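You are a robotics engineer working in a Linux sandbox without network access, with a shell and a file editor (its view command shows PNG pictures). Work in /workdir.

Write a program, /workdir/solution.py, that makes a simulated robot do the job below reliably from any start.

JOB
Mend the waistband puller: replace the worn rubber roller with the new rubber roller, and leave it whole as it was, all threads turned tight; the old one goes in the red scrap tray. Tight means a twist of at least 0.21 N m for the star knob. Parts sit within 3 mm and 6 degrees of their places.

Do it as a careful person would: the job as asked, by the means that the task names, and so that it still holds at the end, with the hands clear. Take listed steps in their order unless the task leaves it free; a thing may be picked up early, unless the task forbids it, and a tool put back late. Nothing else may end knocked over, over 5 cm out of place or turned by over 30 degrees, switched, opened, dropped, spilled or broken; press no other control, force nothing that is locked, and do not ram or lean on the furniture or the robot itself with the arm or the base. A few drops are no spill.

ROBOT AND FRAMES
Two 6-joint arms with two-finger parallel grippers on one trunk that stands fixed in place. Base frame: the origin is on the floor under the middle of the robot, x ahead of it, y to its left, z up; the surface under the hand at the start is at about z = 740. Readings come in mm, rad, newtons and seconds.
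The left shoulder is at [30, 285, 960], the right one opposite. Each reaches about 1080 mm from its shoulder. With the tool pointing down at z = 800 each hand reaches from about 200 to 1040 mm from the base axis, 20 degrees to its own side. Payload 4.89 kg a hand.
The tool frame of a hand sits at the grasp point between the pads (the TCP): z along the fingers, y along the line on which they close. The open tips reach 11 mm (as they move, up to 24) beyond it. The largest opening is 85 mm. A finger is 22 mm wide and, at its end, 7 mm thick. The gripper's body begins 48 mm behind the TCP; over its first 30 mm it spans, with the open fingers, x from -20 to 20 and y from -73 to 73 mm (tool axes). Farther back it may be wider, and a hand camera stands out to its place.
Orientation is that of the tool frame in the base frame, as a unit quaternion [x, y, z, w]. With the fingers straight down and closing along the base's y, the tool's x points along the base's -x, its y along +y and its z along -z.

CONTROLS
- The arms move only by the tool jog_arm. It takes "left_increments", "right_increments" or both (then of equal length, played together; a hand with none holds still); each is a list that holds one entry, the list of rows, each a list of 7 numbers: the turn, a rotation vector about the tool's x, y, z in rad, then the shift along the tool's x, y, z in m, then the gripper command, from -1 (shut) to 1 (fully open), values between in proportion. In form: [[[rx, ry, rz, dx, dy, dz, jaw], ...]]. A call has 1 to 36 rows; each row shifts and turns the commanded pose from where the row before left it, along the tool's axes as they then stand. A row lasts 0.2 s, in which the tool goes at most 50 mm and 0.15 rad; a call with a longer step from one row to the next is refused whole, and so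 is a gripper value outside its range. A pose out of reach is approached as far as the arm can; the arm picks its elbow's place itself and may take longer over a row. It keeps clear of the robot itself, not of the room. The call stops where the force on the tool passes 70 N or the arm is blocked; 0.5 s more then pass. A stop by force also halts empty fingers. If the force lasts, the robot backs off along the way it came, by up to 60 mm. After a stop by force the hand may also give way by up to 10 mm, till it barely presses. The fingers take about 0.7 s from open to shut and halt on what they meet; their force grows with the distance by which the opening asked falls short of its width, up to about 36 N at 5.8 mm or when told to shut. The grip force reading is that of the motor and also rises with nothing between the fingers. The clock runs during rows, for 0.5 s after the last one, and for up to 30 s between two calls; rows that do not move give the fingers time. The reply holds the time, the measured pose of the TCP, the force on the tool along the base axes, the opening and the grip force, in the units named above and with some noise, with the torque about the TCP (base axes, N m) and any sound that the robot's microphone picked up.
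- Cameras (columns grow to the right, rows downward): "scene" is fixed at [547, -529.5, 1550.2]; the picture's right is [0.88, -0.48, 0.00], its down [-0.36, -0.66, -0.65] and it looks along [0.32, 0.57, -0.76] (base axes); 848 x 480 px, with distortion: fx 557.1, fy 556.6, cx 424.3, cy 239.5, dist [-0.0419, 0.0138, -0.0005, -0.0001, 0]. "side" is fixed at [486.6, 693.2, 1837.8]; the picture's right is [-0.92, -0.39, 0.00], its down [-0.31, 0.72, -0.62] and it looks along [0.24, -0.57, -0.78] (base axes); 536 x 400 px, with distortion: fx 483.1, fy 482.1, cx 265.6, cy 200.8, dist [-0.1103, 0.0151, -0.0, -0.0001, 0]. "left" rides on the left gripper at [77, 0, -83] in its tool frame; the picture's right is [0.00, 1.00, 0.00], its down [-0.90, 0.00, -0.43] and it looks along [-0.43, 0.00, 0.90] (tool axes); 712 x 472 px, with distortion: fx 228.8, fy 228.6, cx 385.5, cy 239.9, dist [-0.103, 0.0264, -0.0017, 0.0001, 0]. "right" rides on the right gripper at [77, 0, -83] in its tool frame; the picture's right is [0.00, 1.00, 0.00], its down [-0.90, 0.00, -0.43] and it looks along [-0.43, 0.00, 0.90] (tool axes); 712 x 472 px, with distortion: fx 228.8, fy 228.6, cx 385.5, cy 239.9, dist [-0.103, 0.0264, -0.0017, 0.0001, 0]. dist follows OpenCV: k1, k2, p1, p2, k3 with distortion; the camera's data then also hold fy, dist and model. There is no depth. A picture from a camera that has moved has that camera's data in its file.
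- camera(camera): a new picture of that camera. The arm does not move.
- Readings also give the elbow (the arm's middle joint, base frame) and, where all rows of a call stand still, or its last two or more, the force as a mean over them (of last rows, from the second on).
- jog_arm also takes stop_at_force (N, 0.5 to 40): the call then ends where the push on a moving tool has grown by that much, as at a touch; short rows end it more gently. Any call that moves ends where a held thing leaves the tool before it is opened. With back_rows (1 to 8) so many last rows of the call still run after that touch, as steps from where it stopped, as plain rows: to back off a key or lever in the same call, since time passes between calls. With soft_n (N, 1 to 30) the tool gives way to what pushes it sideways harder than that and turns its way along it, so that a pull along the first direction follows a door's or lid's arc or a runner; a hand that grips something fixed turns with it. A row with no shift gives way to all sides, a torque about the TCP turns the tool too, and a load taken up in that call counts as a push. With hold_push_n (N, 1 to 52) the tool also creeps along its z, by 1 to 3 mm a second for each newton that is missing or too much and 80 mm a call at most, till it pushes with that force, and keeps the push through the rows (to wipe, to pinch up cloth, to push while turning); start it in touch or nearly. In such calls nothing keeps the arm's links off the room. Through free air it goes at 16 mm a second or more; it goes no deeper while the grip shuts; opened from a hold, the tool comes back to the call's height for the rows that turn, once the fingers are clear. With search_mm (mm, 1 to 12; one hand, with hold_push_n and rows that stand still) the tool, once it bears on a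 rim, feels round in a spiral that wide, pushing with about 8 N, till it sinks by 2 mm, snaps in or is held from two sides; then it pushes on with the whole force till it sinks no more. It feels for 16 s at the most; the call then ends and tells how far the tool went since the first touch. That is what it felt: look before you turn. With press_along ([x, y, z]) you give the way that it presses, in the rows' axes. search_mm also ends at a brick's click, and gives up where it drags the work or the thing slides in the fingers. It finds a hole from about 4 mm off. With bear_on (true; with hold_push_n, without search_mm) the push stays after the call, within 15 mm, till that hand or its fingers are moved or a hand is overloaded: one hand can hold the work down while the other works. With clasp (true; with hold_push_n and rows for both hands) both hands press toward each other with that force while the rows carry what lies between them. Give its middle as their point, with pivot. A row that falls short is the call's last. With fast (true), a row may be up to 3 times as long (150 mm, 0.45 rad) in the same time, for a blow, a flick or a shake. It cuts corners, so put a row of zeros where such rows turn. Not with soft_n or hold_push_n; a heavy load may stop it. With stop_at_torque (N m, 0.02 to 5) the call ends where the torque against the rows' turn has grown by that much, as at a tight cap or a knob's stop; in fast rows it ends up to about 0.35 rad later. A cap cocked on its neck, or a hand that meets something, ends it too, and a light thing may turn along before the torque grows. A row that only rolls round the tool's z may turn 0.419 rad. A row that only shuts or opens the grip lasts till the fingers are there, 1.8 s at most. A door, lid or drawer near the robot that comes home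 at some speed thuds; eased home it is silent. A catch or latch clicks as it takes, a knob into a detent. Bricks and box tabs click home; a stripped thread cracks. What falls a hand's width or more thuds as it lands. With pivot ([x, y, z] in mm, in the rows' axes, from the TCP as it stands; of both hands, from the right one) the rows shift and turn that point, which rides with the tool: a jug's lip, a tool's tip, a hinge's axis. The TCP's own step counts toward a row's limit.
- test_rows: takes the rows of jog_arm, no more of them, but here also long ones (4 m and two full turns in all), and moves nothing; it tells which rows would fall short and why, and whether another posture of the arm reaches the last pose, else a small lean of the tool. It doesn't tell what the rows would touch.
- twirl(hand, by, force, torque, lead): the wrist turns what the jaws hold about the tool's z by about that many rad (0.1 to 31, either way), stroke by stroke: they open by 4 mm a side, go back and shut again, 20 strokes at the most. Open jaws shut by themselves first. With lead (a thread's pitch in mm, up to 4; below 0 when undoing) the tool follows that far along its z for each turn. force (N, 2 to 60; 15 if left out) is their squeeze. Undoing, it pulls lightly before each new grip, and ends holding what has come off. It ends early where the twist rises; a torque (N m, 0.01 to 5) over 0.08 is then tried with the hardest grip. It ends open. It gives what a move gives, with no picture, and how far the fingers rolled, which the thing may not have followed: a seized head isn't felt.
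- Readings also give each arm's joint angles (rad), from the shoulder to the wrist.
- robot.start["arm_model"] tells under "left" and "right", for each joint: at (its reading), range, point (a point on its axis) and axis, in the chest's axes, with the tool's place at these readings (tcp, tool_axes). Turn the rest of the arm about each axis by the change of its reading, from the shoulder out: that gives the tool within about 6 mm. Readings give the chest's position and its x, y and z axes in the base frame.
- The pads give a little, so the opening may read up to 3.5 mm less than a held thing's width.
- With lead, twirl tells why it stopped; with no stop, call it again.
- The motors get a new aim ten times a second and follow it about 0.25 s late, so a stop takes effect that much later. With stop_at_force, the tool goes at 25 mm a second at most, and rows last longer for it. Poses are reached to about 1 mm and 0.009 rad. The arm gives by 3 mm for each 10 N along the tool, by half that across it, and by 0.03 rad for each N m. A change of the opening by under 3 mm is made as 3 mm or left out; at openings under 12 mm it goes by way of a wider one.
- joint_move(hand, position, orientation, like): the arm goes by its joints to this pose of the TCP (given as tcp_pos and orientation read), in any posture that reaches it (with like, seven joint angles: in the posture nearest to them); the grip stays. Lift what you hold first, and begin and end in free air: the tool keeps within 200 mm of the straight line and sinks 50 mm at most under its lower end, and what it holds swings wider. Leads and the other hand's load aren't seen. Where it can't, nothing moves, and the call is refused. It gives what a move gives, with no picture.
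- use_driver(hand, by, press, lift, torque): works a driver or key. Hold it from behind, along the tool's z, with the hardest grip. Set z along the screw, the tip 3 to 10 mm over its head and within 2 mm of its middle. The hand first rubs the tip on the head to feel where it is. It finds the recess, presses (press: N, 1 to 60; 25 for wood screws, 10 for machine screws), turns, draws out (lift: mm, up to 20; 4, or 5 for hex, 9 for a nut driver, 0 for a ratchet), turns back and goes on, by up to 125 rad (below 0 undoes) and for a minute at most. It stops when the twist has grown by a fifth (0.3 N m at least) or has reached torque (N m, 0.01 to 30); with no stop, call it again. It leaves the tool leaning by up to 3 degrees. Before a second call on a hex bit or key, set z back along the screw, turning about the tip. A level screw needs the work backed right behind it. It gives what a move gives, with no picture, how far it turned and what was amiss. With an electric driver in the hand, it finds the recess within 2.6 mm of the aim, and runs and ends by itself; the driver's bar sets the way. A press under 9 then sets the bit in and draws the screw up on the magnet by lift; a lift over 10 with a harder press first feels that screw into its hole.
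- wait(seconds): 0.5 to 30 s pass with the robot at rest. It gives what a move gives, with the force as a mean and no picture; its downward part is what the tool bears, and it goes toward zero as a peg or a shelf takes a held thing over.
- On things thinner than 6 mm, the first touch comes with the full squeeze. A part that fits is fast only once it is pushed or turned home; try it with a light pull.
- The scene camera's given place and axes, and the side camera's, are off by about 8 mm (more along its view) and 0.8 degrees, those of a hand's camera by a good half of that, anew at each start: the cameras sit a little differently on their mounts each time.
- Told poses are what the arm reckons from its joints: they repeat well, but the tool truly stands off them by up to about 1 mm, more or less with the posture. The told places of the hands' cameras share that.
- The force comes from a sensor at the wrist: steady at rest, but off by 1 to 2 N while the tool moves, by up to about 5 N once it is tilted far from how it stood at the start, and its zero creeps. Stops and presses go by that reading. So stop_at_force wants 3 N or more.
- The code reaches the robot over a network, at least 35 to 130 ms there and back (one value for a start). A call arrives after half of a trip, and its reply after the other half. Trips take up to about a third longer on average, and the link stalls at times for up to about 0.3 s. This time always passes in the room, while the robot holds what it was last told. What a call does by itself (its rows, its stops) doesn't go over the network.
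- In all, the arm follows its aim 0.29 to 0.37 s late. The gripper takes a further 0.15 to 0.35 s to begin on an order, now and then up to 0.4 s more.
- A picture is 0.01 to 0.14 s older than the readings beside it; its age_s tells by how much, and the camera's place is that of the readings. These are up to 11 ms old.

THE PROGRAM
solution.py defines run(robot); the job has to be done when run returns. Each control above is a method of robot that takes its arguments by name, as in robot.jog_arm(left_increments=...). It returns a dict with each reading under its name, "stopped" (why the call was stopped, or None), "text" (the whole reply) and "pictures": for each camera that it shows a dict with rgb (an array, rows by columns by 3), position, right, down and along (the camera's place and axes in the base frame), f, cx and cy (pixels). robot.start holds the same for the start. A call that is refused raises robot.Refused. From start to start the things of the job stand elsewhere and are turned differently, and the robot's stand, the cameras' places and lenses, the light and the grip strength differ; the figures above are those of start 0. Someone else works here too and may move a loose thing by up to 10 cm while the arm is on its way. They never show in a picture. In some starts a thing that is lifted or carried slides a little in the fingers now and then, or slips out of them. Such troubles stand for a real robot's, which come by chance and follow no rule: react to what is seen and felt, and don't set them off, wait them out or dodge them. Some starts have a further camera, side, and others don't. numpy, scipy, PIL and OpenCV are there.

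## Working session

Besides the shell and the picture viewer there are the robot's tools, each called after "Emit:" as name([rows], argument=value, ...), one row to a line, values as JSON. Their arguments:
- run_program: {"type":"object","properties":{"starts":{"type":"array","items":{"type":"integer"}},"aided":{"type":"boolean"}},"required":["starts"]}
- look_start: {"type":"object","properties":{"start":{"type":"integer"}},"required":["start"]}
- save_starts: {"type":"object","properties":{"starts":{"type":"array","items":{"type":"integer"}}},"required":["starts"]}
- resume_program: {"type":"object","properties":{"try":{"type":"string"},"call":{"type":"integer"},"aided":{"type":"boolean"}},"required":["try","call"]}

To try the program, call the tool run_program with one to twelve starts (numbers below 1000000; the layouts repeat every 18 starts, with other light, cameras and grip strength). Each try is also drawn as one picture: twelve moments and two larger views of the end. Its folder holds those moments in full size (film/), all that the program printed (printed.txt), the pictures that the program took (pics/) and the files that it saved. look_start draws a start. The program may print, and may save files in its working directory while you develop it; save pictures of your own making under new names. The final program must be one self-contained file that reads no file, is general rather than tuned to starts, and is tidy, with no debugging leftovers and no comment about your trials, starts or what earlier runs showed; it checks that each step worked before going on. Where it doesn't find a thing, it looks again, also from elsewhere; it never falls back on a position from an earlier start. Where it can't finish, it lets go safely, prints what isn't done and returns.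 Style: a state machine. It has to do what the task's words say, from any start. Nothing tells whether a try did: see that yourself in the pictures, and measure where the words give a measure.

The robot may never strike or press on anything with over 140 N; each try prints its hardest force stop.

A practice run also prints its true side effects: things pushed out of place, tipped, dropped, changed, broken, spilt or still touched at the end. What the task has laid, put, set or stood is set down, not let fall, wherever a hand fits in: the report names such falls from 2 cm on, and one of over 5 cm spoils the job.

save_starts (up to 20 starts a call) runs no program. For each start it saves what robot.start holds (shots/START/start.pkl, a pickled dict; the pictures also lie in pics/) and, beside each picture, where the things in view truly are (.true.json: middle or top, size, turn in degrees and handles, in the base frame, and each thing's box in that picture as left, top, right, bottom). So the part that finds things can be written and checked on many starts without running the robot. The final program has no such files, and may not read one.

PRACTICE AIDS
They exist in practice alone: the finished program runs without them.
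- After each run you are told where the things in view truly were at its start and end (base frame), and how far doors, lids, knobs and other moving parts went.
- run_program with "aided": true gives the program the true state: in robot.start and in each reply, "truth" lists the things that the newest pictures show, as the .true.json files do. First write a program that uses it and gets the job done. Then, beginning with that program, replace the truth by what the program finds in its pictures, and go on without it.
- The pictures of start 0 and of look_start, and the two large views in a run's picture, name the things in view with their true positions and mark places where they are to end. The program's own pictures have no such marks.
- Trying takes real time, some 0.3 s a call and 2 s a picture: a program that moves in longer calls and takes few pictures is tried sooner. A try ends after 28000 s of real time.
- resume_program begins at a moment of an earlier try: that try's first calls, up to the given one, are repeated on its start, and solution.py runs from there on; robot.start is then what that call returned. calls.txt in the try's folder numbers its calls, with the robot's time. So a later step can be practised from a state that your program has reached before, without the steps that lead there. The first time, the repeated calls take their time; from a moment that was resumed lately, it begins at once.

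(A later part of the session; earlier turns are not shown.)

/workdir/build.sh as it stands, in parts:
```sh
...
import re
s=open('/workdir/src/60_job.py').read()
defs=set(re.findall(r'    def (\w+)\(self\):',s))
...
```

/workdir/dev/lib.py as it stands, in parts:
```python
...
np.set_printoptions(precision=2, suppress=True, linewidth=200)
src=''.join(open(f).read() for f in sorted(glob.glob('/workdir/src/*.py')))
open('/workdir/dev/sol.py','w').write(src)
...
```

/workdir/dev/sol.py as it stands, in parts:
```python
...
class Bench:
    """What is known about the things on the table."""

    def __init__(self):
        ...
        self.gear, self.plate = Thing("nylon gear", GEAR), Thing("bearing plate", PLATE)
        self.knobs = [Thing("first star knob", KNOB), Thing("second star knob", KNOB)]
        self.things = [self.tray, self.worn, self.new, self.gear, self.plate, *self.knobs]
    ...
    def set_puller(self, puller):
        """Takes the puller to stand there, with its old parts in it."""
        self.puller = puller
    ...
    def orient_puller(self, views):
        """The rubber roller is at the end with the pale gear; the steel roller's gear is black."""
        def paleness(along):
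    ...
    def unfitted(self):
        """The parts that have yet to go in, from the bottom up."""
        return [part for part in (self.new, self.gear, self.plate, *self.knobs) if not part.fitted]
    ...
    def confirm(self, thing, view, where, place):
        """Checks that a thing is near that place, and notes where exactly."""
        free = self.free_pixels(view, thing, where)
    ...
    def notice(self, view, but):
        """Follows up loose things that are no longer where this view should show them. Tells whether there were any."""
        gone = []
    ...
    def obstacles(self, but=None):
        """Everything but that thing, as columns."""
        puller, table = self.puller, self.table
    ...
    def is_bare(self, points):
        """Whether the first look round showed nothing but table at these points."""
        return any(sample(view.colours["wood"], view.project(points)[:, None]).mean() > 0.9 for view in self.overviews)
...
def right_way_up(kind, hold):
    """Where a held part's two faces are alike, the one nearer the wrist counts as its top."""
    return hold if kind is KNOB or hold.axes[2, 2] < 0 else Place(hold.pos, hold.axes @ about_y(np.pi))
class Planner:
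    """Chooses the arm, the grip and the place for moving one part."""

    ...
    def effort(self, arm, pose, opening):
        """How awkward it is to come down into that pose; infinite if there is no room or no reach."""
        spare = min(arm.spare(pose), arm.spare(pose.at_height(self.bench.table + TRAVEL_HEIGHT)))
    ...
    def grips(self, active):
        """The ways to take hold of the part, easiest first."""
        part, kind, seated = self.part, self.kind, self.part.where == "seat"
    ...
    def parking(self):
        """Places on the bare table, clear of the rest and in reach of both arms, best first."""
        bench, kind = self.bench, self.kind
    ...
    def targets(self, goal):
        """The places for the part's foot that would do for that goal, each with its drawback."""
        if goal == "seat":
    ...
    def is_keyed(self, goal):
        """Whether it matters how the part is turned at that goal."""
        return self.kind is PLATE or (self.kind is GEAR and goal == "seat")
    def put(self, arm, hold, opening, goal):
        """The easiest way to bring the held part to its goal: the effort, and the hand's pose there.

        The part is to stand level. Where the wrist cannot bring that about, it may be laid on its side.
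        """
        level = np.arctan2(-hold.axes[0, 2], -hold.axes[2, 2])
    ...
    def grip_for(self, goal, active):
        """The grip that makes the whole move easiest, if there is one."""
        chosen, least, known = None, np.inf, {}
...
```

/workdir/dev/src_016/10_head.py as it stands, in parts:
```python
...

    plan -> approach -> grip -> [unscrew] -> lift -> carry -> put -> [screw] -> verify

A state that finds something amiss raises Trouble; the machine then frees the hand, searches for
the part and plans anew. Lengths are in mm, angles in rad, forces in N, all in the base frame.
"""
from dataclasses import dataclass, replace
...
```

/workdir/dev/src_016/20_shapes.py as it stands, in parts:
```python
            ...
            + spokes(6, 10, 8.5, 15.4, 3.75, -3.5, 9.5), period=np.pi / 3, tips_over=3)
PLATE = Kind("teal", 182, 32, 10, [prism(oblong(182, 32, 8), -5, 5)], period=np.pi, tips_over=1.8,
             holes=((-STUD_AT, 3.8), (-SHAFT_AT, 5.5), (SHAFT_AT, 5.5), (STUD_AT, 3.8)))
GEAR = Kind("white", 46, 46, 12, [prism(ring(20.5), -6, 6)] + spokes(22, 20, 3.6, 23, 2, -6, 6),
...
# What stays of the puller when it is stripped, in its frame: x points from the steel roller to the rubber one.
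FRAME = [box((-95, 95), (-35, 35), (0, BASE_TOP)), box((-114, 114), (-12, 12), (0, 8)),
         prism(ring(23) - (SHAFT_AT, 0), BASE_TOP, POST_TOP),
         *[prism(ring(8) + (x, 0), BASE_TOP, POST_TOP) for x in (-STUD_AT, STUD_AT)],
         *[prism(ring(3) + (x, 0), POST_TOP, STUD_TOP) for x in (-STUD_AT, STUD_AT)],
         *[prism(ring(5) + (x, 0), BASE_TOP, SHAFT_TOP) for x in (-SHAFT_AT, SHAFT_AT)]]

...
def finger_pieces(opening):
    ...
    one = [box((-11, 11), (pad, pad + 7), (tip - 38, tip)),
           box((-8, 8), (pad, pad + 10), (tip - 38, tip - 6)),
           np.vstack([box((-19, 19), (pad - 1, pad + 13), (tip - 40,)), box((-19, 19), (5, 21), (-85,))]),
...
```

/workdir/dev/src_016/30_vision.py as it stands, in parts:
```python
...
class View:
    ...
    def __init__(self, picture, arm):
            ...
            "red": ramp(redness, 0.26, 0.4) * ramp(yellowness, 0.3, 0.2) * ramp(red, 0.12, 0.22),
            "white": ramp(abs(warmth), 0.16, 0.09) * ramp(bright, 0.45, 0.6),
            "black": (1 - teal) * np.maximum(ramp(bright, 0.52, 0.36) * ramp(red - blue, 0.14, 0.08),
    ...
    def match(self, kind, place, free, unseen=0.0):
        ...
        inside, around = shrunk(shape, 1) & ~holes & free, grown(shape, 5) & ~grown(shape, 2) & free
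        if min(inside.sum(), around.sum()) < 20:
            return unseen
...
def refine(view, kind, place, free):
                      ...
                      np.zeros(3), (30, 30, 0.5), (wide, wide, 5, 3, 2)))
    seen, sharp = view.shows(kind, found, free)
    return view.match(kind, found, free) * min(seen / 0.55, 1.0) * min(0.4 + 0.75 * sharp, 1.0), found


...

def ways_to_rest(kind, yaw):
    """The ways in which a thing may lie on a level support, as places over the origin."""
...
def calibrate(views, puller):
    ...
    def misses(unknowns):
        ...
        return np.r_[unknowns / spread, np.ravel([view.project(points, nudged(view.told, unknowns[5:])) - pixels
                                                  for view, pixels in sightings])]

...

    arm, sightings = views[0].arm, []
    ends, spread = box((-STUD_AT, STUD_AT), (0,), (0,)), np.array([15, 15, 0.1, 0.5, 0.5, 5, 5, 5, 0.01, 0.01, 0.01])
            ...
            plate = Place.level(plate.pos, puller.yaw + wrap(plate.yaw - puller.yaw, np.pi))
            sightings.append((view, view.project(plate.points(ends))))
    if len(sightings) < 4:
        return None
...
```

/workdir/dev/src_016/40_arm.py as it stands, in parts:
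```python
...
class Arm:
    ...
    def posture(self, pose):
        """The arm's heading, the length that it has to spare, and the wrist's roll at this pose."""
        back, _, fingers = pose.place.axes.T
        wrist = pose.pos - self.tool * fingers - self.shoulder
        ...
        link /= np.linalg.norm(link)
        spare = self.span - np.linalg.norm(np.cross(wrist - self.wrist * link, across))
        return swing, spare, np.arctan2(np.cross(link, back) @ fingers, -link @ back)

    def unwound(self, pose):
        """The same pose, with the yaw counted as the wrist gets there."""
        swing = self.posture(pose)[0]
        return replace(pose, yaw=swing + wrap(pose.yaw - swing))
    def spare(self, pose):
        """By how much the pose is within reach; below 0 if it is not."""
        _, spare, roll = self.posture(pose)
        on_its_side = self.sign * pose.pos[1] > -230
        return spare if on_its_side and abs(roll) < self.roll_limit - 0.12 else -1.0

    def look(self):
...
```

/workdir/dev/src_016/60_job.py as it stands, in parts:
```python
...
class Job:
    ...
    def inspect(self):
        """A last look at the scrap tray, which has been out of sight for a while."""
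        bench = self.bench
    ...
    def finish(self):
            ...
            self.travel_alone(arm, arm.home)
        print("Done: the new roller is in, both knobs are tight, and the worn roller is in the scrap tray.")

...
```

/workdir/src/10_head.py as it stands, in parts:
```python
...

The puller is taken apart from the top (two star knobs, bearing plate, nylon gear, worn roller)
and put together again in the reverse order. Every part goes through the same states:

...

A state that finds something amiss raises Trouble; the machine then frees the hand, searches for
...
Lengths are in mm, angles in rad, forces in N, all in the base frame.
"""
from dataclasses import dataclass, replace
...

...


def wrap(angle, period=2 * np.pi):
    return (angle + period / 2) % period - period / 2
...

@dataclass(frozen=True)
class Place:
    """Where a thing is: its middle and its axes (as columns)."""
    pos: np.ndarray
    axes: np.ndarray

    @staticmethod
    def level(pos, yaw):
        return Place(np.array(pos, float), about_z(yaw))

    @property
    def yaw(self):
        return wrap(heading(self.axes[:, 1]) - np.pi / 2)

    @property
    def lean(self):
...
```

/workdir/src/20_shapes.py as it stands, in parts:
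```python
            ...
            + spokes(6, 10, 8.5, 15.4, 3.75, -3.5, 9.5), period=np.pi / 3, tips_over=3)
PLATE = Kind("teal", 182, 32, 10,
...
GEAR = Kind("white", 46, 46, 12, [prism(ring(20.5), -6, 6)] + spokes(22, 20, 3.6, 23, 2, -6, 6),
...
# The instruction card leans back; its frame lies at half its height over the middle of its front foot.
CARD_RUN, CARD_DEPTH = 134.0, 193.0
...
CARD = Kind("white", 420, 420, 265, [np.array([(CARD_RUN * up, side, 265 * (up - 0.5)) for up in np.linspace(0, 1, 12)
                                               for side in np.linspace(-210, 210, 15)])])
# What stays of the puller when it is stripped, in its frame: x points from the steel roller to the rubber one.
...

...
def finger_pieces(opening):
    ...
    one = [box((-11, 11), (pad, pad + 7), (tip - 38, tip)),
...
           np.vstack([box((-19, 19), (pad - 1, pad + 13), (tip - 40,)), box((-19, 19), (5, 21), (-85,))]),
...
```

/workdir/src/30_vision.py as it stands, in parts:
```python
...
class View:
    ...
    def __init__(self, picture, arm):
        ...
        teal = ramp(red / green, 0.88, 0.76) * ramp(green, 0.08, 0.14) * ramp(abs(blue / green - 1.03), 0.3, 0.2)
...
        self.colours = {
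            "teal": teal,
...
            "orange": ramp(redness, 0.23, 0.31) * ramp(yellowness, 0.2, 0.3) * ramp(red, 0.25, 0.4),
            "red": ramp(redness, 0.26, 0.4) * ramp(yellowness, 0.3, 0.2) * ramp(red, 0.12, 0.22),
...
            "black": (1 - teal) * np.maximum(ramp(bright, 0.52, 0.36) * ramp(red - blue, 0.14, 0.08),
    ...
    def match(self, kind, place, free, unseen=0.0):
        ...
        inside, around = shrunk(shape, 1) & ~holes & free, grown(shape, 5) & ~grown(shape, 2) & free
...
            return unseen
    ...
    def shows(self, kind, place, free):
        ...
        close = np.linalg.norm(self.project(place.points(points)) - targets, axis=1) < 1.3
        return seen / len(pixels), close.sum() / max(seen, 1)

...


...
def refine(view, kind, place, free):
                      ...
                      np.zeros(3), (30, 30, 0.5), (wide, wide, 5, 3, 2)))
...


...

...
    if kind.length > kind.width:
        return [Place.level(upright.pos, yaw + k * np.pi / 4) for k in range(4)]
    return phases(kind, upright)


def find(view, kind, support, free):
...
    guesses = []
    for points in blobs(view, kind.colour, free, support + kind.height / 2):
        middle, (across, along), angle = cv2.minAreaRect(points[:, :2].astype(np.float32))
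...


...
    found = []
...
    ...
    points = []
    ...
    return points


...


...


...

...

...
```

```bash
cd /workdir && df -h . | tail -1 && python3 - <<'E'
import re
def sub(path, old, new, count=1):
    s=open(path).read(); assert s.count(old)>=1, (path, old[:60]); assert count!=1 or s.count(old)==1, ('multi',path,old[:60])
    open(path,'w').write(s.replace(old,new))
H,S,V,A,B,J=['src/'+n for n in ('10_head.py','20_shapes.py','30_vision.py','40_arm.py','50_bench.py','60_job.py')]

# head
sub(H,'''    plan -> approach -> grip -> [unscrew] -> lift -> carry -> put -> [screw] -> verify

A state that finds something amiss raises Trouble; the machine then frees the hand, searches for
the part and plans anew. Lengths are in mm, angles in rad, forces in N, all in the base frame.
''','''    choose -> plan -> approach -> take -> [unscrew] -> lift -> carry
           -> set_down or insert -> [screw -> test_tight] -> release -> verify

A state that finds something amiss raises Trouble; the machine then frees the hand, searches for
the part and plans anew. A part that has fallen is picked up as it lies and stood on the table first.
Lengths are in mm, angles in rad, forces in N, all in the base frame.
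''')
sub(H,'''def wrap(angle''','''def onto(direction, other):
    """The least turn that brings one direction onto the other."""
    axis = np.cross(direction, other)
    sine = np.linalg.norm(axis)
    return turn(axis * np.arctan2(sine, np.dot(direction, other)) / max(sine, 1e-9))


def wrap(angle''')

# shapes
sub(S,'''PLATE = Kind("teal", 182, 32, 10, [prism(oblong(182, 32, 8), -5, 5)], period=np.pi, tips_over=1.8,
             holes=((-STUD_AT, 3.8), (-SHAFT_AT, 5.5), (SHAFT_AT, 5.5), (STUD_AT, 3.8)))''',
'''PLATE = Kind("teal", 182, 32, 10,
             [np.vstack([prism(oblong(182, 32, 8), -5, 5), box(np.linspace(-70, 70, 11), (-16, 16), (-5, 5))])],
             holes=((-STUD_AT, 3.8), (-SHAFT_AT, 5.5), (SHAFT_AT, 5.5), (STUD_AT, 3.8)), period=np.pi, tips_over=1.8)''')
sub(S,'''FRAME = [box((-95, 95), (-35, 35), (0, BASE_TOP)), box((-114, 114), (-12, 12), (0, 8)),
         prism(ring(23) - (SHAFT_AT, 0), BASE_TOP, POST_TOP),
         *[prism(ring(8) + (x, 0), BASE_TOP, POST_TOP) for x in (-STUD_AT, STUD_AT)],
         *[prism(ring(3) + (x, 0), POST_TOP, STUD_TOP) for x in (-STUD_AT, STUD_AT)],
         *[prism(ring(5) + (x, 0), BASE_TOP, SHAFT_TOP) for x in (-SHAFT_AT, SHAFT_AT)]]''',
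'''FRAME = [("cream", box((-95, 95), (-35, 35), (0, BASE_TOP))),
         ("black", prism(ring(23) - (SHAFT_AT, 0), BASE_TOP, POST_TOP)),
         *[("white", body) for sign in (-1, 1) for body in (
             box((sign * 95, sign * 114), (-12, 12), (0, 8)),
             prism(ring(8) + (sign * STUD_AT, 0), BASE_TOP, POST_TOP),
             prism(ring(3) + (sign * STUD_AT, 0), POST_TOP, STUD_TOP),
             prism(ring(5) + (sign * SHAFT_AT, 0), BASE_TOP, SHAFT_TOP))]]''')
sub(S,'''box((-8, 8), (pad, pad + 10), (tip - 38, tip - 6)),''','''np.vstack([box((-8, 8), (pad, pad + 10), (tip - 6,)), box((-8, 8), (pad, pad + 16), (tip - 18, tip - 38))]),''')

# vision
sub(V,'''        self.colours = {
            "teal": teal,
            "wood": ramp(warmth, 0.06, 0.12) * ramp(redness, 0.31, 0.25) * ramp(bright, 0.25, 0.4),
''','''        wood = ramp(warmth, 0.06, 0.12) * ramp(redness, 0.31, 0.25) * ramp(bright, 0.25, 0.4)
        warmth_of_wood = float(np.clip(np.average(warmth, weights=wood + 1e-6), 0.15, 0.45))
        self.colours = {
            "teal": teal,
            "wood": wood,
''')
sub(V,'''"white": ramp(abs(warmth), 0.16, 0.09) * ramp(bright, 0.45, 0.6),''','''"white": ramp(abs(warmth) / warmth_of_wood, 0.42, 0.26) * ramp(bright, 0.45, 0.6),''')
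sub(V,'''        if min(inside.sum(), around.sum()) < 20:''','''        if min(inside.sum(), around.sum()) < 20 or inside.sum() < 0.15 * shape.sum():''')
sub(V,'''        return seen / len(pixels), close.sum() / max(seen, 1)
''','''        return seen / len(pixels), close.sum() / max(seen, 1)

    def rate(self, kind, place, free):
        """What share of a thing at this place is in sight, and how well it fits both the colours and the edges."""
        seen, sharp = self.shows(kind, place, free)
        return seen, self.match(kind, place, free) * min(0.4 + 0.75 * sharp, 1.0)
''')
sub(V,'''    seen, sharp = view.shows(kind, found, free)
    return view.match(kind, found, free) * min(seen / 0.55, 1.0) * min(0.4 + 0.75 * sharp, 1.0), found
''','''    seen, mark = view.rate(kind, found, free)
    return mark * min(seen / 0.55, 1.0), found
''')
sub(V,'''def find_card(''','''def sightings(views, frees, kind, table):
    """Points in space at which the views agree on a patch of a thing's colour and size, the likeliest first."""
    rays, shades = [], []
    for view, free in zip(views, frees):
        shade = np.zeros(free.shape, np.float32)
        for points in blobs(view, kind.colour, free, table):
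            if 0.4 * kind.width < np.ptp(points[:, :2], axis=0).max() < 2 * kind.length + 3 * kind.height:
                pixels = view.project(points)
                shade[tuple(np.clip(np.round(pixels[:, ::-1]), 0, np.array(free.shape) - 1).astype(int).T)] = 1
                middle = pixels.mean(axis=0, keepdims=True)
                rays.append(np.vstack([view.on_level(middle, table + z) for z in range(5, 110, 3)]))
        shades.append(cv2.GaussianBlur(shade, (0, 0), 8))
    found = []
    for ray in rays:
        votes = sum(sample(shade, view.project(ray)[:, None])[:, 0] for view, shade in zip(views, shades))
        found.append((votes.max(), ray[votes.argmax()]))
    points = []
    for _, point in sorted(found, key=lambda sighting: -sighting[0]):
        if in_range(point) and all(np.linalg.norm(point - other) > 0.4 * kind.width for other in points):
            points.append(point)
    return points


def attitudes(kind):
    """Axes that are spread over all the ways in which a fallen thing may lie."""
    steps = np.arange(12) * np.pi / 6
    if kind is PLATE:
        return [about_z(yaw) @ about_y(pitch) @ turn((roll, 0, 0))
                for yaw in steps / 2 for pitch in (0, -0.3, 0.3) for roll in 1.5 * steps[:4]]
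    return [about_z(yaw) @ about_y(lean) for lean in steps[:7 if kind is KNOB else 4]
            for yaw in steps[:12 if np.sin(lean) > 0.1 else 1]]


# How far a thing may be from a first guess: along x, y and z, and turned about them.
AT_REST = (15, 15, 0.1, 0.001, 0.001, 0.4)
ON_PIN = (1.5, 1.5, 8, 0.01, 0.01, 0.4)
ANYHOW = (15, 15, 15, 0.3, 0.3, 0.4)


def fit_place(views, frees, kind, start, spread):
    """Fits a thing to several views at once. Returns how well they agree with it, and its place."""
    def moved(unknowns):
        return Place(start.pos + unknowns[:3], turn(unknowns[3:]) @ start.axes)

    def scene(unknowns):
        place = moved(unknowns)
        return [(view, view.camera, kind, place, free) for view, free in zip(views, frees)]

    found = moved(fit(scene, np.zeros(6), spread, (12, 12, 8, 5, 3, 2)))
    seen, marks = np.array([view.rate(kind, found, free) for view, free in zip(views, frees)]).T
    return seen @ marks / max(seen.sum(), 1.4), found


def find_card(''')
sub(V,'''                                                  for view, pixels in sightings])]''','''                                                  for view, pixels in plates])]''')
sub(V,'''    arm, sightings = views[0].arm, []''','''    arm, plates = views[0].arm, []''')
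sub(V,'''            sightings.append((view, view.project(plate.points(ends))))
    if len(sightings) < 4:''','''            plates.append((view, view.project(plate.points(ends))))
    if len(plates) < 4:''')

# arm
sub(A,'''class Arm:
''','''@dataclass(frozen=True)
class Posture:
    swing: float         # the arm's heading
    spare: float         # the length that it has to spare
    roll: float          # the wrist's last joint
    knuckle: np.ndarray  # where the forearm ends


class Arm:
''')
sub(A,'''        """The arm's heading, the length that it has to spare, and the wrist's roll at this pose."""
''','''        """How the arm stands with its hand at this pose."""
''')
sub(A,'''        spare = self.span - np.linalg.norm(np.cross(wrist - self.wrist * link, across))
        return swing, spare, np.arctan2(np.cross(link, back) @ fingers, -link @ back)
''','''        knuckle = wrist - self.wrist * link
        return Posture(swing, self.span - np.linalg.norm(np.cross(knuckle, across)),
                       np.arctan2(np.cross(link, back) @ fingers, -link @ back), self.shoulder + knuckle)
''')
sub(A,'''swing = self.posture(pose)[0]''','''swing = self.posture(pose).swing''')
sub(A,'''        _, spare, roll = self.posture(pose)
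        on_its_side = self.sign * pose.pos[1] > -230
        return spare if on_its_side and abs(roll) < self.roll_limit - 0.12 else -1.0
''','''        posture, on_its_side = self.posture(pose), self.sign * pose.pos[1] > -230
        return posture.spare if on_its_side and abs(posture.roll) < self.roll_limit - 0.12 else -1.0
''')
sub(A,'''    def twirl(self''','''    def drag(self, way, push):
        """Moves sideways while it keeps pressing on what it touches."""
        start = self.aim
        self.play([start.shifted(way * share) for share in np.linspace(0, 1, 16)], hold_push_n=push)
        self.take_aim()

    def twirl(self''')
E
cat > src/50_bench.py <<'E'
# ---------------------------------------------------------------------------- what is on the table

@dataclass(eq=False)
class Thing:
    name: str
    kind: Kind
    where: str = "lost"    # "seat", "table", "tray", "hand", "astray" (fallen onto or against something) or "lost"
    place: Place = None    # where it was last known to be
    seat: Place = None     # its place in the puller
    pin_top: float = 0.0   # the height of the top of the pin that it goes onto
    gauge: Arm = None      # the arm that has felt out its seat
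    fitted: bool = False   # it has been put back in its seat

    @property
    def body(self):
        return self.place.points(self.kind.corners)

    @property
    def course(self):
        """The heading of its length or of its lean, along which the pads have to lie; None if any will do."""
        axis = self.place.axes[:, 0 if self.kind is PLATE else 2]
        return heading(axis) if abs(axis[2]) < 0.99 else None

    @property
    def is_awry(self):
        return self.where == "astray" or self.place.lean > 0.14

    def note(self, where, place):
        """Notes where it is. Of turns that look the same, it takes the one nearest to the last."""
        self.where, self.place = where, place.spun_like(self.place or place, self.kind.period)
        self.fitted = self.fitted and where == "seat" and place.pos[2] < self.seat.pos[2] + 3


class Bench:
    """What is known about the things on the table."""

    def __init__(self):
        self.table = TABLE_GUESS
        self.puller = self.card = None
        self.tray = Thing("scrap tray", TRAY)
        self.worn, self.new = Thing("worn roller", WORN), Thing("new roller", NEW)
        self.gear, self.plate = Thing("nylon gear", GEAR), Thing("bearing plate", PLATE)
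        self.knobs = [Thing("first star knob", KNOB), Thing("second star knob", KNOB)]
        self.things = [self.tray, self.worn, self.new, self.gear, self.plate, *self.knobs]
        self.overviews = []  # views of the whole table, from the first look round
        self.blocked = []    # places where setting down met with something

    def set_puller(self, puller):
        """Takes the puller to stand there, with its old parts in it."""
        self.puller = puller
        seats = {self.worn: (SHAFT_AT, BASE_TOP, SHAFT_TOP), self.new: (SHAFT_AT, BASE_TOP, SHAFT_TOP),
                 self.gear: (SHAFT_AT, ROLLER_TOP, SHAFT_TOP), self.plate: (0, POST_TOP, STUD_TOP),
                 self.knobs[0]: (-STUD_AT, PLATE_TOP, STUD_TOP), self.knobs[1]: (STUD_AT, PLATE_TOP, STUD_TOP)}
        for part, (along, foot, pin_top) in seats.items():
            part.seat = puller.then(Place.level((along, 0, foot + part.kind.height / 2), 0))
            part.pin_top = puller.pos[2] + pin_top
            if part is not self.new:
                part.where, part.place = "seat", part.seat

    def orient_puller(self, views):
        """The rubber roller is at the end with the pale gear; the steel roller's gear is black."""
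        def paleness(along):
            gear = self.puller.points(prism(ring(22) + (along, 0), ROLLER_TOP + 2, POST_TOP - 2))
            return np.vstack([view.rgb[view.mask([gear]) & view.free([self.plate.body])] for view in views]).mean()

        if paleness(SHAFT_AT) < paleness(-SHAFT_AT):
            self.set_puller(Place.level(self.puller.pos, self.puller.yaw + np.pi))

    def refit_card(self, views):
        def moved(unknowns):
            return Place.level((*unknowns[:2], self.table + CARD.height / 2), unknowns[2])

        def scene(unknowns):
            return [(view, view.camera, CARD, moved(unknowns), free) for view, free in zip(views, frees)]

        frees = [view.free(body for _, body in self.bodies()) for view in views]
        self.card = moved(fit(scene, (*self.card.pos[:2], self.card.yaw), (20, 20, 0.1), (16, 12, 8, 5, 3)))

    def others(self, *but):
        return [thing for thing in self.things if thing.where != "lost" and thing not in but]

    def unfitted(self):
        """The parts that have yet to go in, from the bottom up."""
        return [part for part in (self.new, self.gear, self.plate, *self.knobs) if not part.fitted]

    def bodies(self, *but):
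        """The puller's frame and all known things but those, as convex bodies with their colours."""
        return ([(colour, self.puller.points(body)) for colour, body in FRAME]
                + [(thing.kind.colour, thing.body) for thing in self.others(*but)])

    def free_pixels(self, view, thing, level, in_tray=False):
        """The pixels of a view in which nothing can be taken for the thing, or hide it if it is at that height."""
        hidden = []
        for colour, body in self.bodies(thing, self.tray if in_tray else None):
            if colour == thing.kind.colour:
                hidden.append(body)
            elif body[:, 2].max() > level:
                hidden.append(np.c_[body[:, :2], np.maximum(body[:, 2], level)])
        if self.card:
            face = self.card.points(CARD.corners)
            hidden.append(face if thing.kind.colour == CARD.colour else face[face[:, 2] > self.table + CARD_MARGIN])
        return view.free(hidden)

    def in_tray(self, point):
        if self.tray.where == "lost":
            return False
        x, y, _ = np.abs((point - self.tray.place.pos) @ self.tray.place.axes)
        return x < TRAY.length / 2 - 12 and y < TRAY.width / 2 - 12

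    def is_on_card(self, point):
        """Whether what is seen at this point can only be one of the card's pictures."""
        return bool(self.card) and clearance(point[None], self.card_columns()) < -4

    def support(self, where):
        return self.table + (TRAY_FLOOR if where == "tray" else 0.0)

    def resting(self, kind, place, where):
        """How a thing that is let go at this place comes to rest on the table or in the tray."""
        axis = place.axes[:, 2]
        lies = kind.can_lie and abs(axis[2]) < 0.7
        z = self.support(where) + (kind.width if lies else kind.height) / 2
        return Place(np.r_[place.pos[:2], z], onto(axis, axis * ((1, 1, 0) if lies else UP)) @ place.axes)

    def confirm(self, thing, view, where, place):
        """Checks that a thing is near that place, and notes where exactly."""
        free = self.free_pixels(view, thing, place.pos[2], where == "tray")
        match, found = best(refine(view, thing.kind, start, free) for start in phases(thing.kind, place))
        least, leeway = (0.45, 6) if where == "seat" else (0.7, 40)
        if match < least or apart(found.pos, place.pos) > leeway:
            return False
        thing.note(where, found)
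        return True

    def spot(self, thing, views):
        """Searches each view by itself for a thing that stands on the table, and notes where it is."""
        level = self.table + thing.kind.height / 2
        found = [find(view, thing.kind, self.table, self.free_pixels(view, thing, level)) for view in views]
        match, place = best(finding for finding in found if finding[1] and not self.is_on_card(finding[1].pos))
        if match > 0.7:
            thing.note("table", place)
        return match > 0.7

    def locate(self, part, views):
        """Works out from several views together where a part is and how it lies, however it may have fallen."""
        def frees_at(point):
            return [self.free_pixels(view, part, point[2], self.in_tray(point)) for view in views]

        def fitted(where, start, spread):
            match, place = fit_place(views, frees_at(start.pos), kind, start, spread)
            return match - 0.08 * (where == "astray"), (where, place)

        kind, options = part.kind, []
        points = sightings(views, frees_at(self.puller.pos + UP * KNOB_TOP), kind, self.table)
        for point in [point for point in points if not self.is_on_card(point)][:3]:
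            frees, starts = frees_at(point), [Place(point, axes) for axes in attitudes(kind)]
            starts.sort(key=lambda start: -sum(view.match(kind, start, free) for view, free in zip(views, frees)))
            options += [fitted("astray", start, ANYHOW) for start in starts[:4]]
        if options:
            _, (_, place) = best(options)
            where = "tray" if self.in_tray(place.pos) else "table"
            rests = [self.resting(kind, place, where)] + [
                Place(np.r_[place.pos[:2], self.support(where) + rest.pos[2]], rest.axes)
                for rest in ways_to_stand(kind, place.yaw)]
            options += [fitted(where, rest, AT_REST) for rest in rests]
        match, on_pin = fitted("seat", part.seat, ON_PIN)
        if apart(on_pin[1].pos, part.seat.pos) < 3 and on_pin[1].pos[2] > part.seat.pos[2] - 3:
            options.append((match, on_pin))
        match, found = best(options)
        if match > 0.5:
            part.note(*found)
        return match > 0.5

    def notice(self, view, but):
        """Follows up loose things that are no longer where this view should show them. Tells whether there were any."""
        gone = []
        for thing in self.others(but):
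            if thing.where == "table":
                free = self.free_pixels(view, thing, thing.place.pos[2])
                in_sight = view.shows(thing.kind, thing.place, free)[0] > 0.8
                if in_sight and view.match(thing.kind, thing.place, free, unseen=1.0) < 0.35:
                    gone.append(thing)
        for thing in gone:
            thing.where = "lost"
        return bool(gone)

    def card_columns(self):
        fronts = [(CARD_RUN * step - 3, self.table + CARD.height * (step + 0.05)) for step in np.arange(0, 1, 0.05)]
        return [column(self.card, CARD_DEPTH - front, CARD.width + 8, top, shift=((CARD_DEPTH + front) / 2, 0))
                for front, top in fronts if self.card]

    def obstacles(self, but=None):
        """Everything but that thing, as columns."""
        puller, table = self.puller, self.table
        columns = [column(puller, 190, 70, table + BASE_TOP), column(puller, 228, 24, table + 8),
                   column(puller, 46, 46, table + POST_TOP, 23, (-SHAFT_AT, 0)), *self.card_columns()]
        for sign in (-1, 1):
            columns += [column(puller, 16, 16, table + STUD_TOP, 8, (sign * STUD_AT, 0)),
                        column(puller, 16, 16, table + SHAFT_TOP, 8, (sign * SHAFT_AT, 0))]
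        for thing in (thing for thing in self.others(but) if thing.where != "hand"):
            kind, place, top = thing.kind, thing.place, thing.body[:, 2].max()
            if thing is self.tray:
                for sign in (-1, 1):
                    columns += [column(place, kind.length, 8, top, 0, (0, sign * (kind.width / 2 - 4))),
                                column(place, 8, kind.width, top, 0, (sign * (kind.length / 2 - 4), 0))]
            elif thing.course is None:
                columns.append(column(place, kind.width, kind.width, top, kind.width / 2))
            else:
                level = Place.level(place.pos, thing.course)
                columns.append(column(level, *np.ptp(thing.body @ level.axes, axis=0)[:2], top, 4))
        return columns

    def is_bare(self, points):
        """Whether the first look round showed nothing but table at these points."""
        return any(sample(view.colours["wood"], view.project(points)[:, None]).mean() > 0.9 for view in self.overviews)


# ---------------------------------------------------------------------------------------- planning

TILTS = (0, 0.14, -0.14, 0.26, -0.26, 0.38, -0.38, 0.52, -0.52, 0.66, -0.66, 0.78, -0.78, -0.9, -1.0)
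UNDER_KNUCKLE = np.vstack([prism(ring(radius, 16), -65, -40) for radius in (50, 130)])


@dataclass(frozen=True)
class Grip:
    arm: Arm
    yaw: float
    tilt: float
    opening: float
    depth: float = 1.0  # the share of the way from the thing's middle to its foot that the fingertips go down

    def pose(self, thing):
        """The pose in which the pads cover the thing's middle, with their lowest corners clear of its foot."""
        room = self.depth * (thing.place.pos[2] - thing.body[:, 2].min() - thing.kind.tips_over)
        sine = abs(np.sin(self.tilt))
        from_edge = min(11.0, 0.5 * room / max(sine, 1e-6))
        from_tip = (room - from_edge * sine) / np.cos(self.tilt)
        middle = (np.copysign(11 - from_edge, self.tilt), 0, tip_reach(thing.kind.width) - from_tip)
        pose = Pose(thing.place.pos, self.yaw, self.tilt)
        return pose.shifted(-pose.place.axes @ middle)


def right_way_up(kind, hold):
    """Where a held part's two faces are alike, the one nearer the wrist counts as its top."""
    return hold if kind is KNOB or hold.axes[2, 2] < 0 else Place(hold.pos, hold.axes @ about_y(np.pi))


class Planner:
    """Chooses the arm, the grip and the place for moving one part."""

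    def __init__(self, bench, arms, part):
        self.bench, self.arms, self.part, self.kind = bench, arms, part, part.kind
        self.columns = bench.obstacles(part)
        self.round_yaws = bench.puller.yaw + np.arange(24) * np.pi / 12

    def effort(self, arm, pose, *openings):
        """How awkward it is to come down into that pose; infinite if there is no room or no reach."""
        spare = min(arm.spare(pose), arm.spare(pose.at_height(self.bench.table + TRAVEL_HEIGHT)))
        if spare < 4 or abs(pose.tilt) > 1.05:
            return np.inf
        posture = arm.posture(pose)
        points = np.vstack([pose.place.points(hand_points(opening)) for opening in openings]
                           + [posture.knuckle + UNDER_KNUCKLE])
        room = clearance(points, self.columns)
        if room < 3 or points[:, 2].min() < self.bench.table + 0.5:
            return np.inf
        return (6 * abs(pose.tilt) + 1.5 * max(1 - room / 12, 0) + 0.6 * max(1 - spare / 25, 0)
                + 0.2 * abs(posture.roll))

    def grip_yaws(self):
        """The headings at which the pads meet the part's sides about squarely."""
        part = self.part
        if part.course is None:
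            return self.round_yaws
        yaws = part.course + np.arange(24) * np.pi / 12
        askew = np.abs(np.c_[-np.sin(yaws), np.cos(yaws)] @ part.place.axes[:2])
        return yaws[(askew[:, 0] < 0.1) & (askew[:, 2] < 0.6) if self.kind is PLATE else askew[:, 2] < 0.2]

    def grips(self, active):
        """The ways to take hold of the part, easiest first."""
        part, kind, seated = self.part, self.kind, self.part.where == "seat"
        steep = not seated and (part.is_awry or kind.height > 15)
        tilts = TILTS if steep else TILTS[:1] if seated and kind is KNOB else TILTS[:7]
        depths = (1.0, 0.4) if part.is_awry else (1.0,)
        options = []
        for arm, yaw, tilt, margin, depth in product(self.arms, self.grip_yaws(), tilts, (18, 9), depths):
            grip = Grip(arm, yaw, tilt, kind.width + margin, depth)
            drawback = 0.8 * (margin < 18) + 3 * (1 - depth) + 0.3 * (arm is not active)
            options.append((self.effort(arm, grip.pose(part), grip.opening, kind.width) + drawback, grip))
        return sorted((option for option in options if option[0] < np.inf), key=lambda option: option[0])

    @cached_property
    def parking(self):
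        """Places on the bare table, clear of the rest and in reach of both arms, best first."""
        bench, kind, rim = self.bench, self.kind, self.kind.corners * (1, 1, 0)
        yaws = (bench.puller.yaw, bench.puller.yaw + np.pi / 2) if kind is PLATE else (0.0,)
        places = []
        for x, y, yaw in product(range(560, 860, 20), range(-220, 221, 20), yaws):
            place = Place.level((x, y, bench.table), yaw)
            if (min(arm.spare(Pose(place.pos + UP * TRAVEL_HEIGHT)) for arm in self.arms) < 25
                    or bench.in_tray(place.pos) or any(apart(place.pos, point) < 60 for point in bench.blocked)):
                continue
            room = clearance(place.points(rim), self.columns)
            if room > 25 and bench.is_bare(place.points(1.2 * rim)):
                twist = abs(wrap(yaw - self.part.place.yaw, np.pi)) if kind is PLATE else 0.0
                way = apart(place.pos, self.part.place.pos)
                places.append((way / 100 + 0.08 * max(55 - room, 0) + 0.5 * twist, place))
        return sorted(places, key=lambda option: option[0])[:6]

    def targets(self, goal):
        """The places for the part's foot that would do for that goal, each with its drawback."""
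        if goal == "seat":
            thread = THREAD_TURNS * THREAD_PITCH if self.kind is KNOB else 0.0
            return [(0.0, self.part.seat.shifted(UP * (thread - self.kind.height / 2)))]
        if goal == "tray":
            floor = self.bench.tray.place.shifted(UP * (TRAY_FLOOR - TRAY.height / 2))
            return [(np.hypot(x, y) / 25, Place(floor.points((x, y, 0)), floor.axes))
                    for x in (-24, 0, 24) for y in (-10, 0, 10)]
        return self.parking

    def is_keyed(self, goal):
        """Whether it matters how the part is turned at that goal."""
        return self.kind is PLATE or (self.kind is GEAR and goal == "seat")

    def put(self, arm, hold, opening, goal):
        """The easiest way to bring the held part to its goal: the effort, and the hand's pose there.

        The part is to stand level. Where the wrist cannot bring that about, it may be laid on its side.
        """
        level = np.arctan2(-hold.axes[0, 2], -hold.axes[2, 2])
        if goal == "seat":
            other_arm = self.part.gauge not in (arm, None)
            tilts = [(1.5 * other_arm + 20 * max(abs(level) - 0.15, 0), level)] if abs(level) < 0.4 else []
        else:
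            tilts = [(0.0, level)] + [(20.0 if goal == "table" else 3.0, wrap(level + side * np.pi / 2))
                                      for side in (-1, 1) if self.kind.can_lie]
        options = [(np.inf, None)]
        for (penalty, tilt), (drawback, foot) in product(tilts, self.targets(goal)):
            hand = Pose(np.zeros(3), 0.0, tilt).place
            part = hand.then(hold)
            lowest = part.points(self.kind.corners)[:, 2].min()
            if goal != "seat":
                lowest = min(lowest, hand.points(hand_points(self.kind.width))[:, 2].min() - 1)
            if self.is_keyed(goal):
                yaws = foot.yaw - part.yaw + np.arange(0, 6.2, self.kind.period)
            else:
                yaws = self.round_yaws[::2]
            for yaw in yaws:
                pose = Pose(foot.pos - about_z(yaw) @ (*part.pos[:2], lowest), yaw, tilt)
                turned = 6.0 * (goal == "seat" and self.is_keyed(goal) and yaw != yaws[0])
                options.append((self.effort(arm, pose, opening, self.kind.width) + penalty + drawback + turned, pose))
        return min(options, key=lambda option: option[0])

    def grip_for(self, goal, active):
        """The grip that makes the whole move easiest, if there is one."""
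        chosen, least, known = None, np.inf, {}
        for effort, grip in self.grips(active):
            if effort >= least:
                break
            like = grip if self.is_keyed(goal) or self.part.course is not None else replace(grip, yaw=0.0)
            if like not in known:
                hold = right_way_up(self.kind, grip.pose(self.part).place.local(self.part.place))
                known[like] = self.put(grip.arm, hold, grip.opening, goal)[0]
            if effort + known[like] < least:
                chosen, least = grip, effort + known[like]
        return chosen

    def raking(self):
        """How to draw the part into the open with the shut fingertips: the arm, its pose on the part, and the way."""
        def gain(way):
            room = sum(min(clearance(body + share * way, self.columns), 30) for share in (0.15, 0.5, 1.0))
            toppling = 0.0 if self.kind.can_lie else abs(way @ self.part.place.axes[:, 2])
            return room + 0.5 * toppling - 0.1 * way[0]

        body = self.part.body
        top = body[body[:, 2] > body[:, 2].max() - 2].mean(axis=0)
        way = max((55 * about_z(yaw)[:, 0] for yaw in self.round_yaws), key=gain)
        options = [(np.inf, None)]
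        for arm, yaw, tilt in product(self.arms, self.round_yaws, TILTS[:11]):
            pose = Pose(top + UP * 11 * abs(np.sin(tilt)), yaw, tilt)
            pose = pose.shifted(-tip_reach(0) * pose.place.axes[:, 2])
            options.append((self.effort(arm, pose, 0) + self.effort(arm, pose.shifted(way), 0), (arm, pose, way)))
        return min(options, key=lambda option: option[0])[1]


E
python3 - <<'E'
def sub(path, old, new):
    s=open(path).read(); assert s.count(old)==1, (path, s.count(old), old[:60])
    open(path,'w').write(s.replace(old,new))
H,S,V,A,B,J=['/workdir/src/'+n for n in ('10_head.py','20_shapes.py','30_vision.py','40_arm.py','50_bench.py','60_job.py')]
sub(S,'''CARD_RUN, CARD_DEPTH = 134.0, 193.0
''','''CARD_RUN, CARD_DEPTH = 134.0, 193.0
CARD_MARGIN = 60.0  # its pictures begin at about this height
''')
sub(H,'''    @property
    def is_lying(self):
        return abs(self.axes[2, 2]) < 0.5

''','')
s=open(V).read()
a=s.index('def ways_to_rest'); b=s.index('def sightings')
s=s[:a]+'''def ways_to_stand(kind, yaw):
    """The ways in which a thing may stand on a level support, as places over the origin."""
    upright = Place.level(UP * kind.height / 2, yaw)
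    if kind.length > kind.width:
        return [Place.level(upright.pos, yaw + k * np.pi / 4) for k in range(4)]
    return phases(kind, upright)


def find(view, kind, support, free):
    """Looks for a thing that stands upright on the level support. Returns how well it matches, and its place."""
    guesses = []
    for points in blobs(view, kind.colour, free, support + kind.height / 2):
        middle, (across, along), angle = cv2.minAreaRect(points[:, :2].astype(np.float32))
        if 0.5 * kind.length < max(across, along) < 2 * kind.length + 3 * kind.height and in_range(middle):
            foot = view.on_level(view.project(points).mean(axis=0, keepdims=True), support + kind.height / 2)[0]
            for place in ways_to_stand(kind, np.radians(angle) + (across < along) * np.pi / 2):
                guesses.append(Place(foot, place.axes))
    guesses.sort(key=lambda place: -view.match(kind, place, free))
    return best(refine(view, kind, place, free) for place in guesses[:5])


'''+s[b:]
open(V,'w').write(s)
E
grep -n "is_lying\|posture(\|solids\|frame()\|\.spot(\|in_tray\|resting\|\.note(" src/60_job.py
```

```text
/dev/vda        252G  3.4G   78G   5% /
48:                if arm.posture(pose)[1] < 0 or clearance(pose.place.points(points), columns) < margin:
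112:                hidden = bench.solids(bench.others()) + bench.frame()
138:            bench.spot(thing, views)
155:        pose = max(poses, key=lambda pose: min(arm.spare(pose), 20) - abs(arm.posture(pose)[2]))
171:            if bench.spot(thing, [self.look_from(arm, pose)]):
216:            bench.spot(part, [view])
218:        twist = wrap(part.place.yaw - expected.yaw, np.pi) if part.kind is PLATE or part.place.is_lying else 0.0
253:        if part.kind is PLATE or place.is_lying:
317:        if self.goal == "tray" and not (bench.confirm(tray, view, "table", tray.place) or bench.spot(tray, [view])):
388:        expected = part.seat if self.goal == "seat" else bench.resting(part, self.goal)
390:            bench.spot(part, [view])
```

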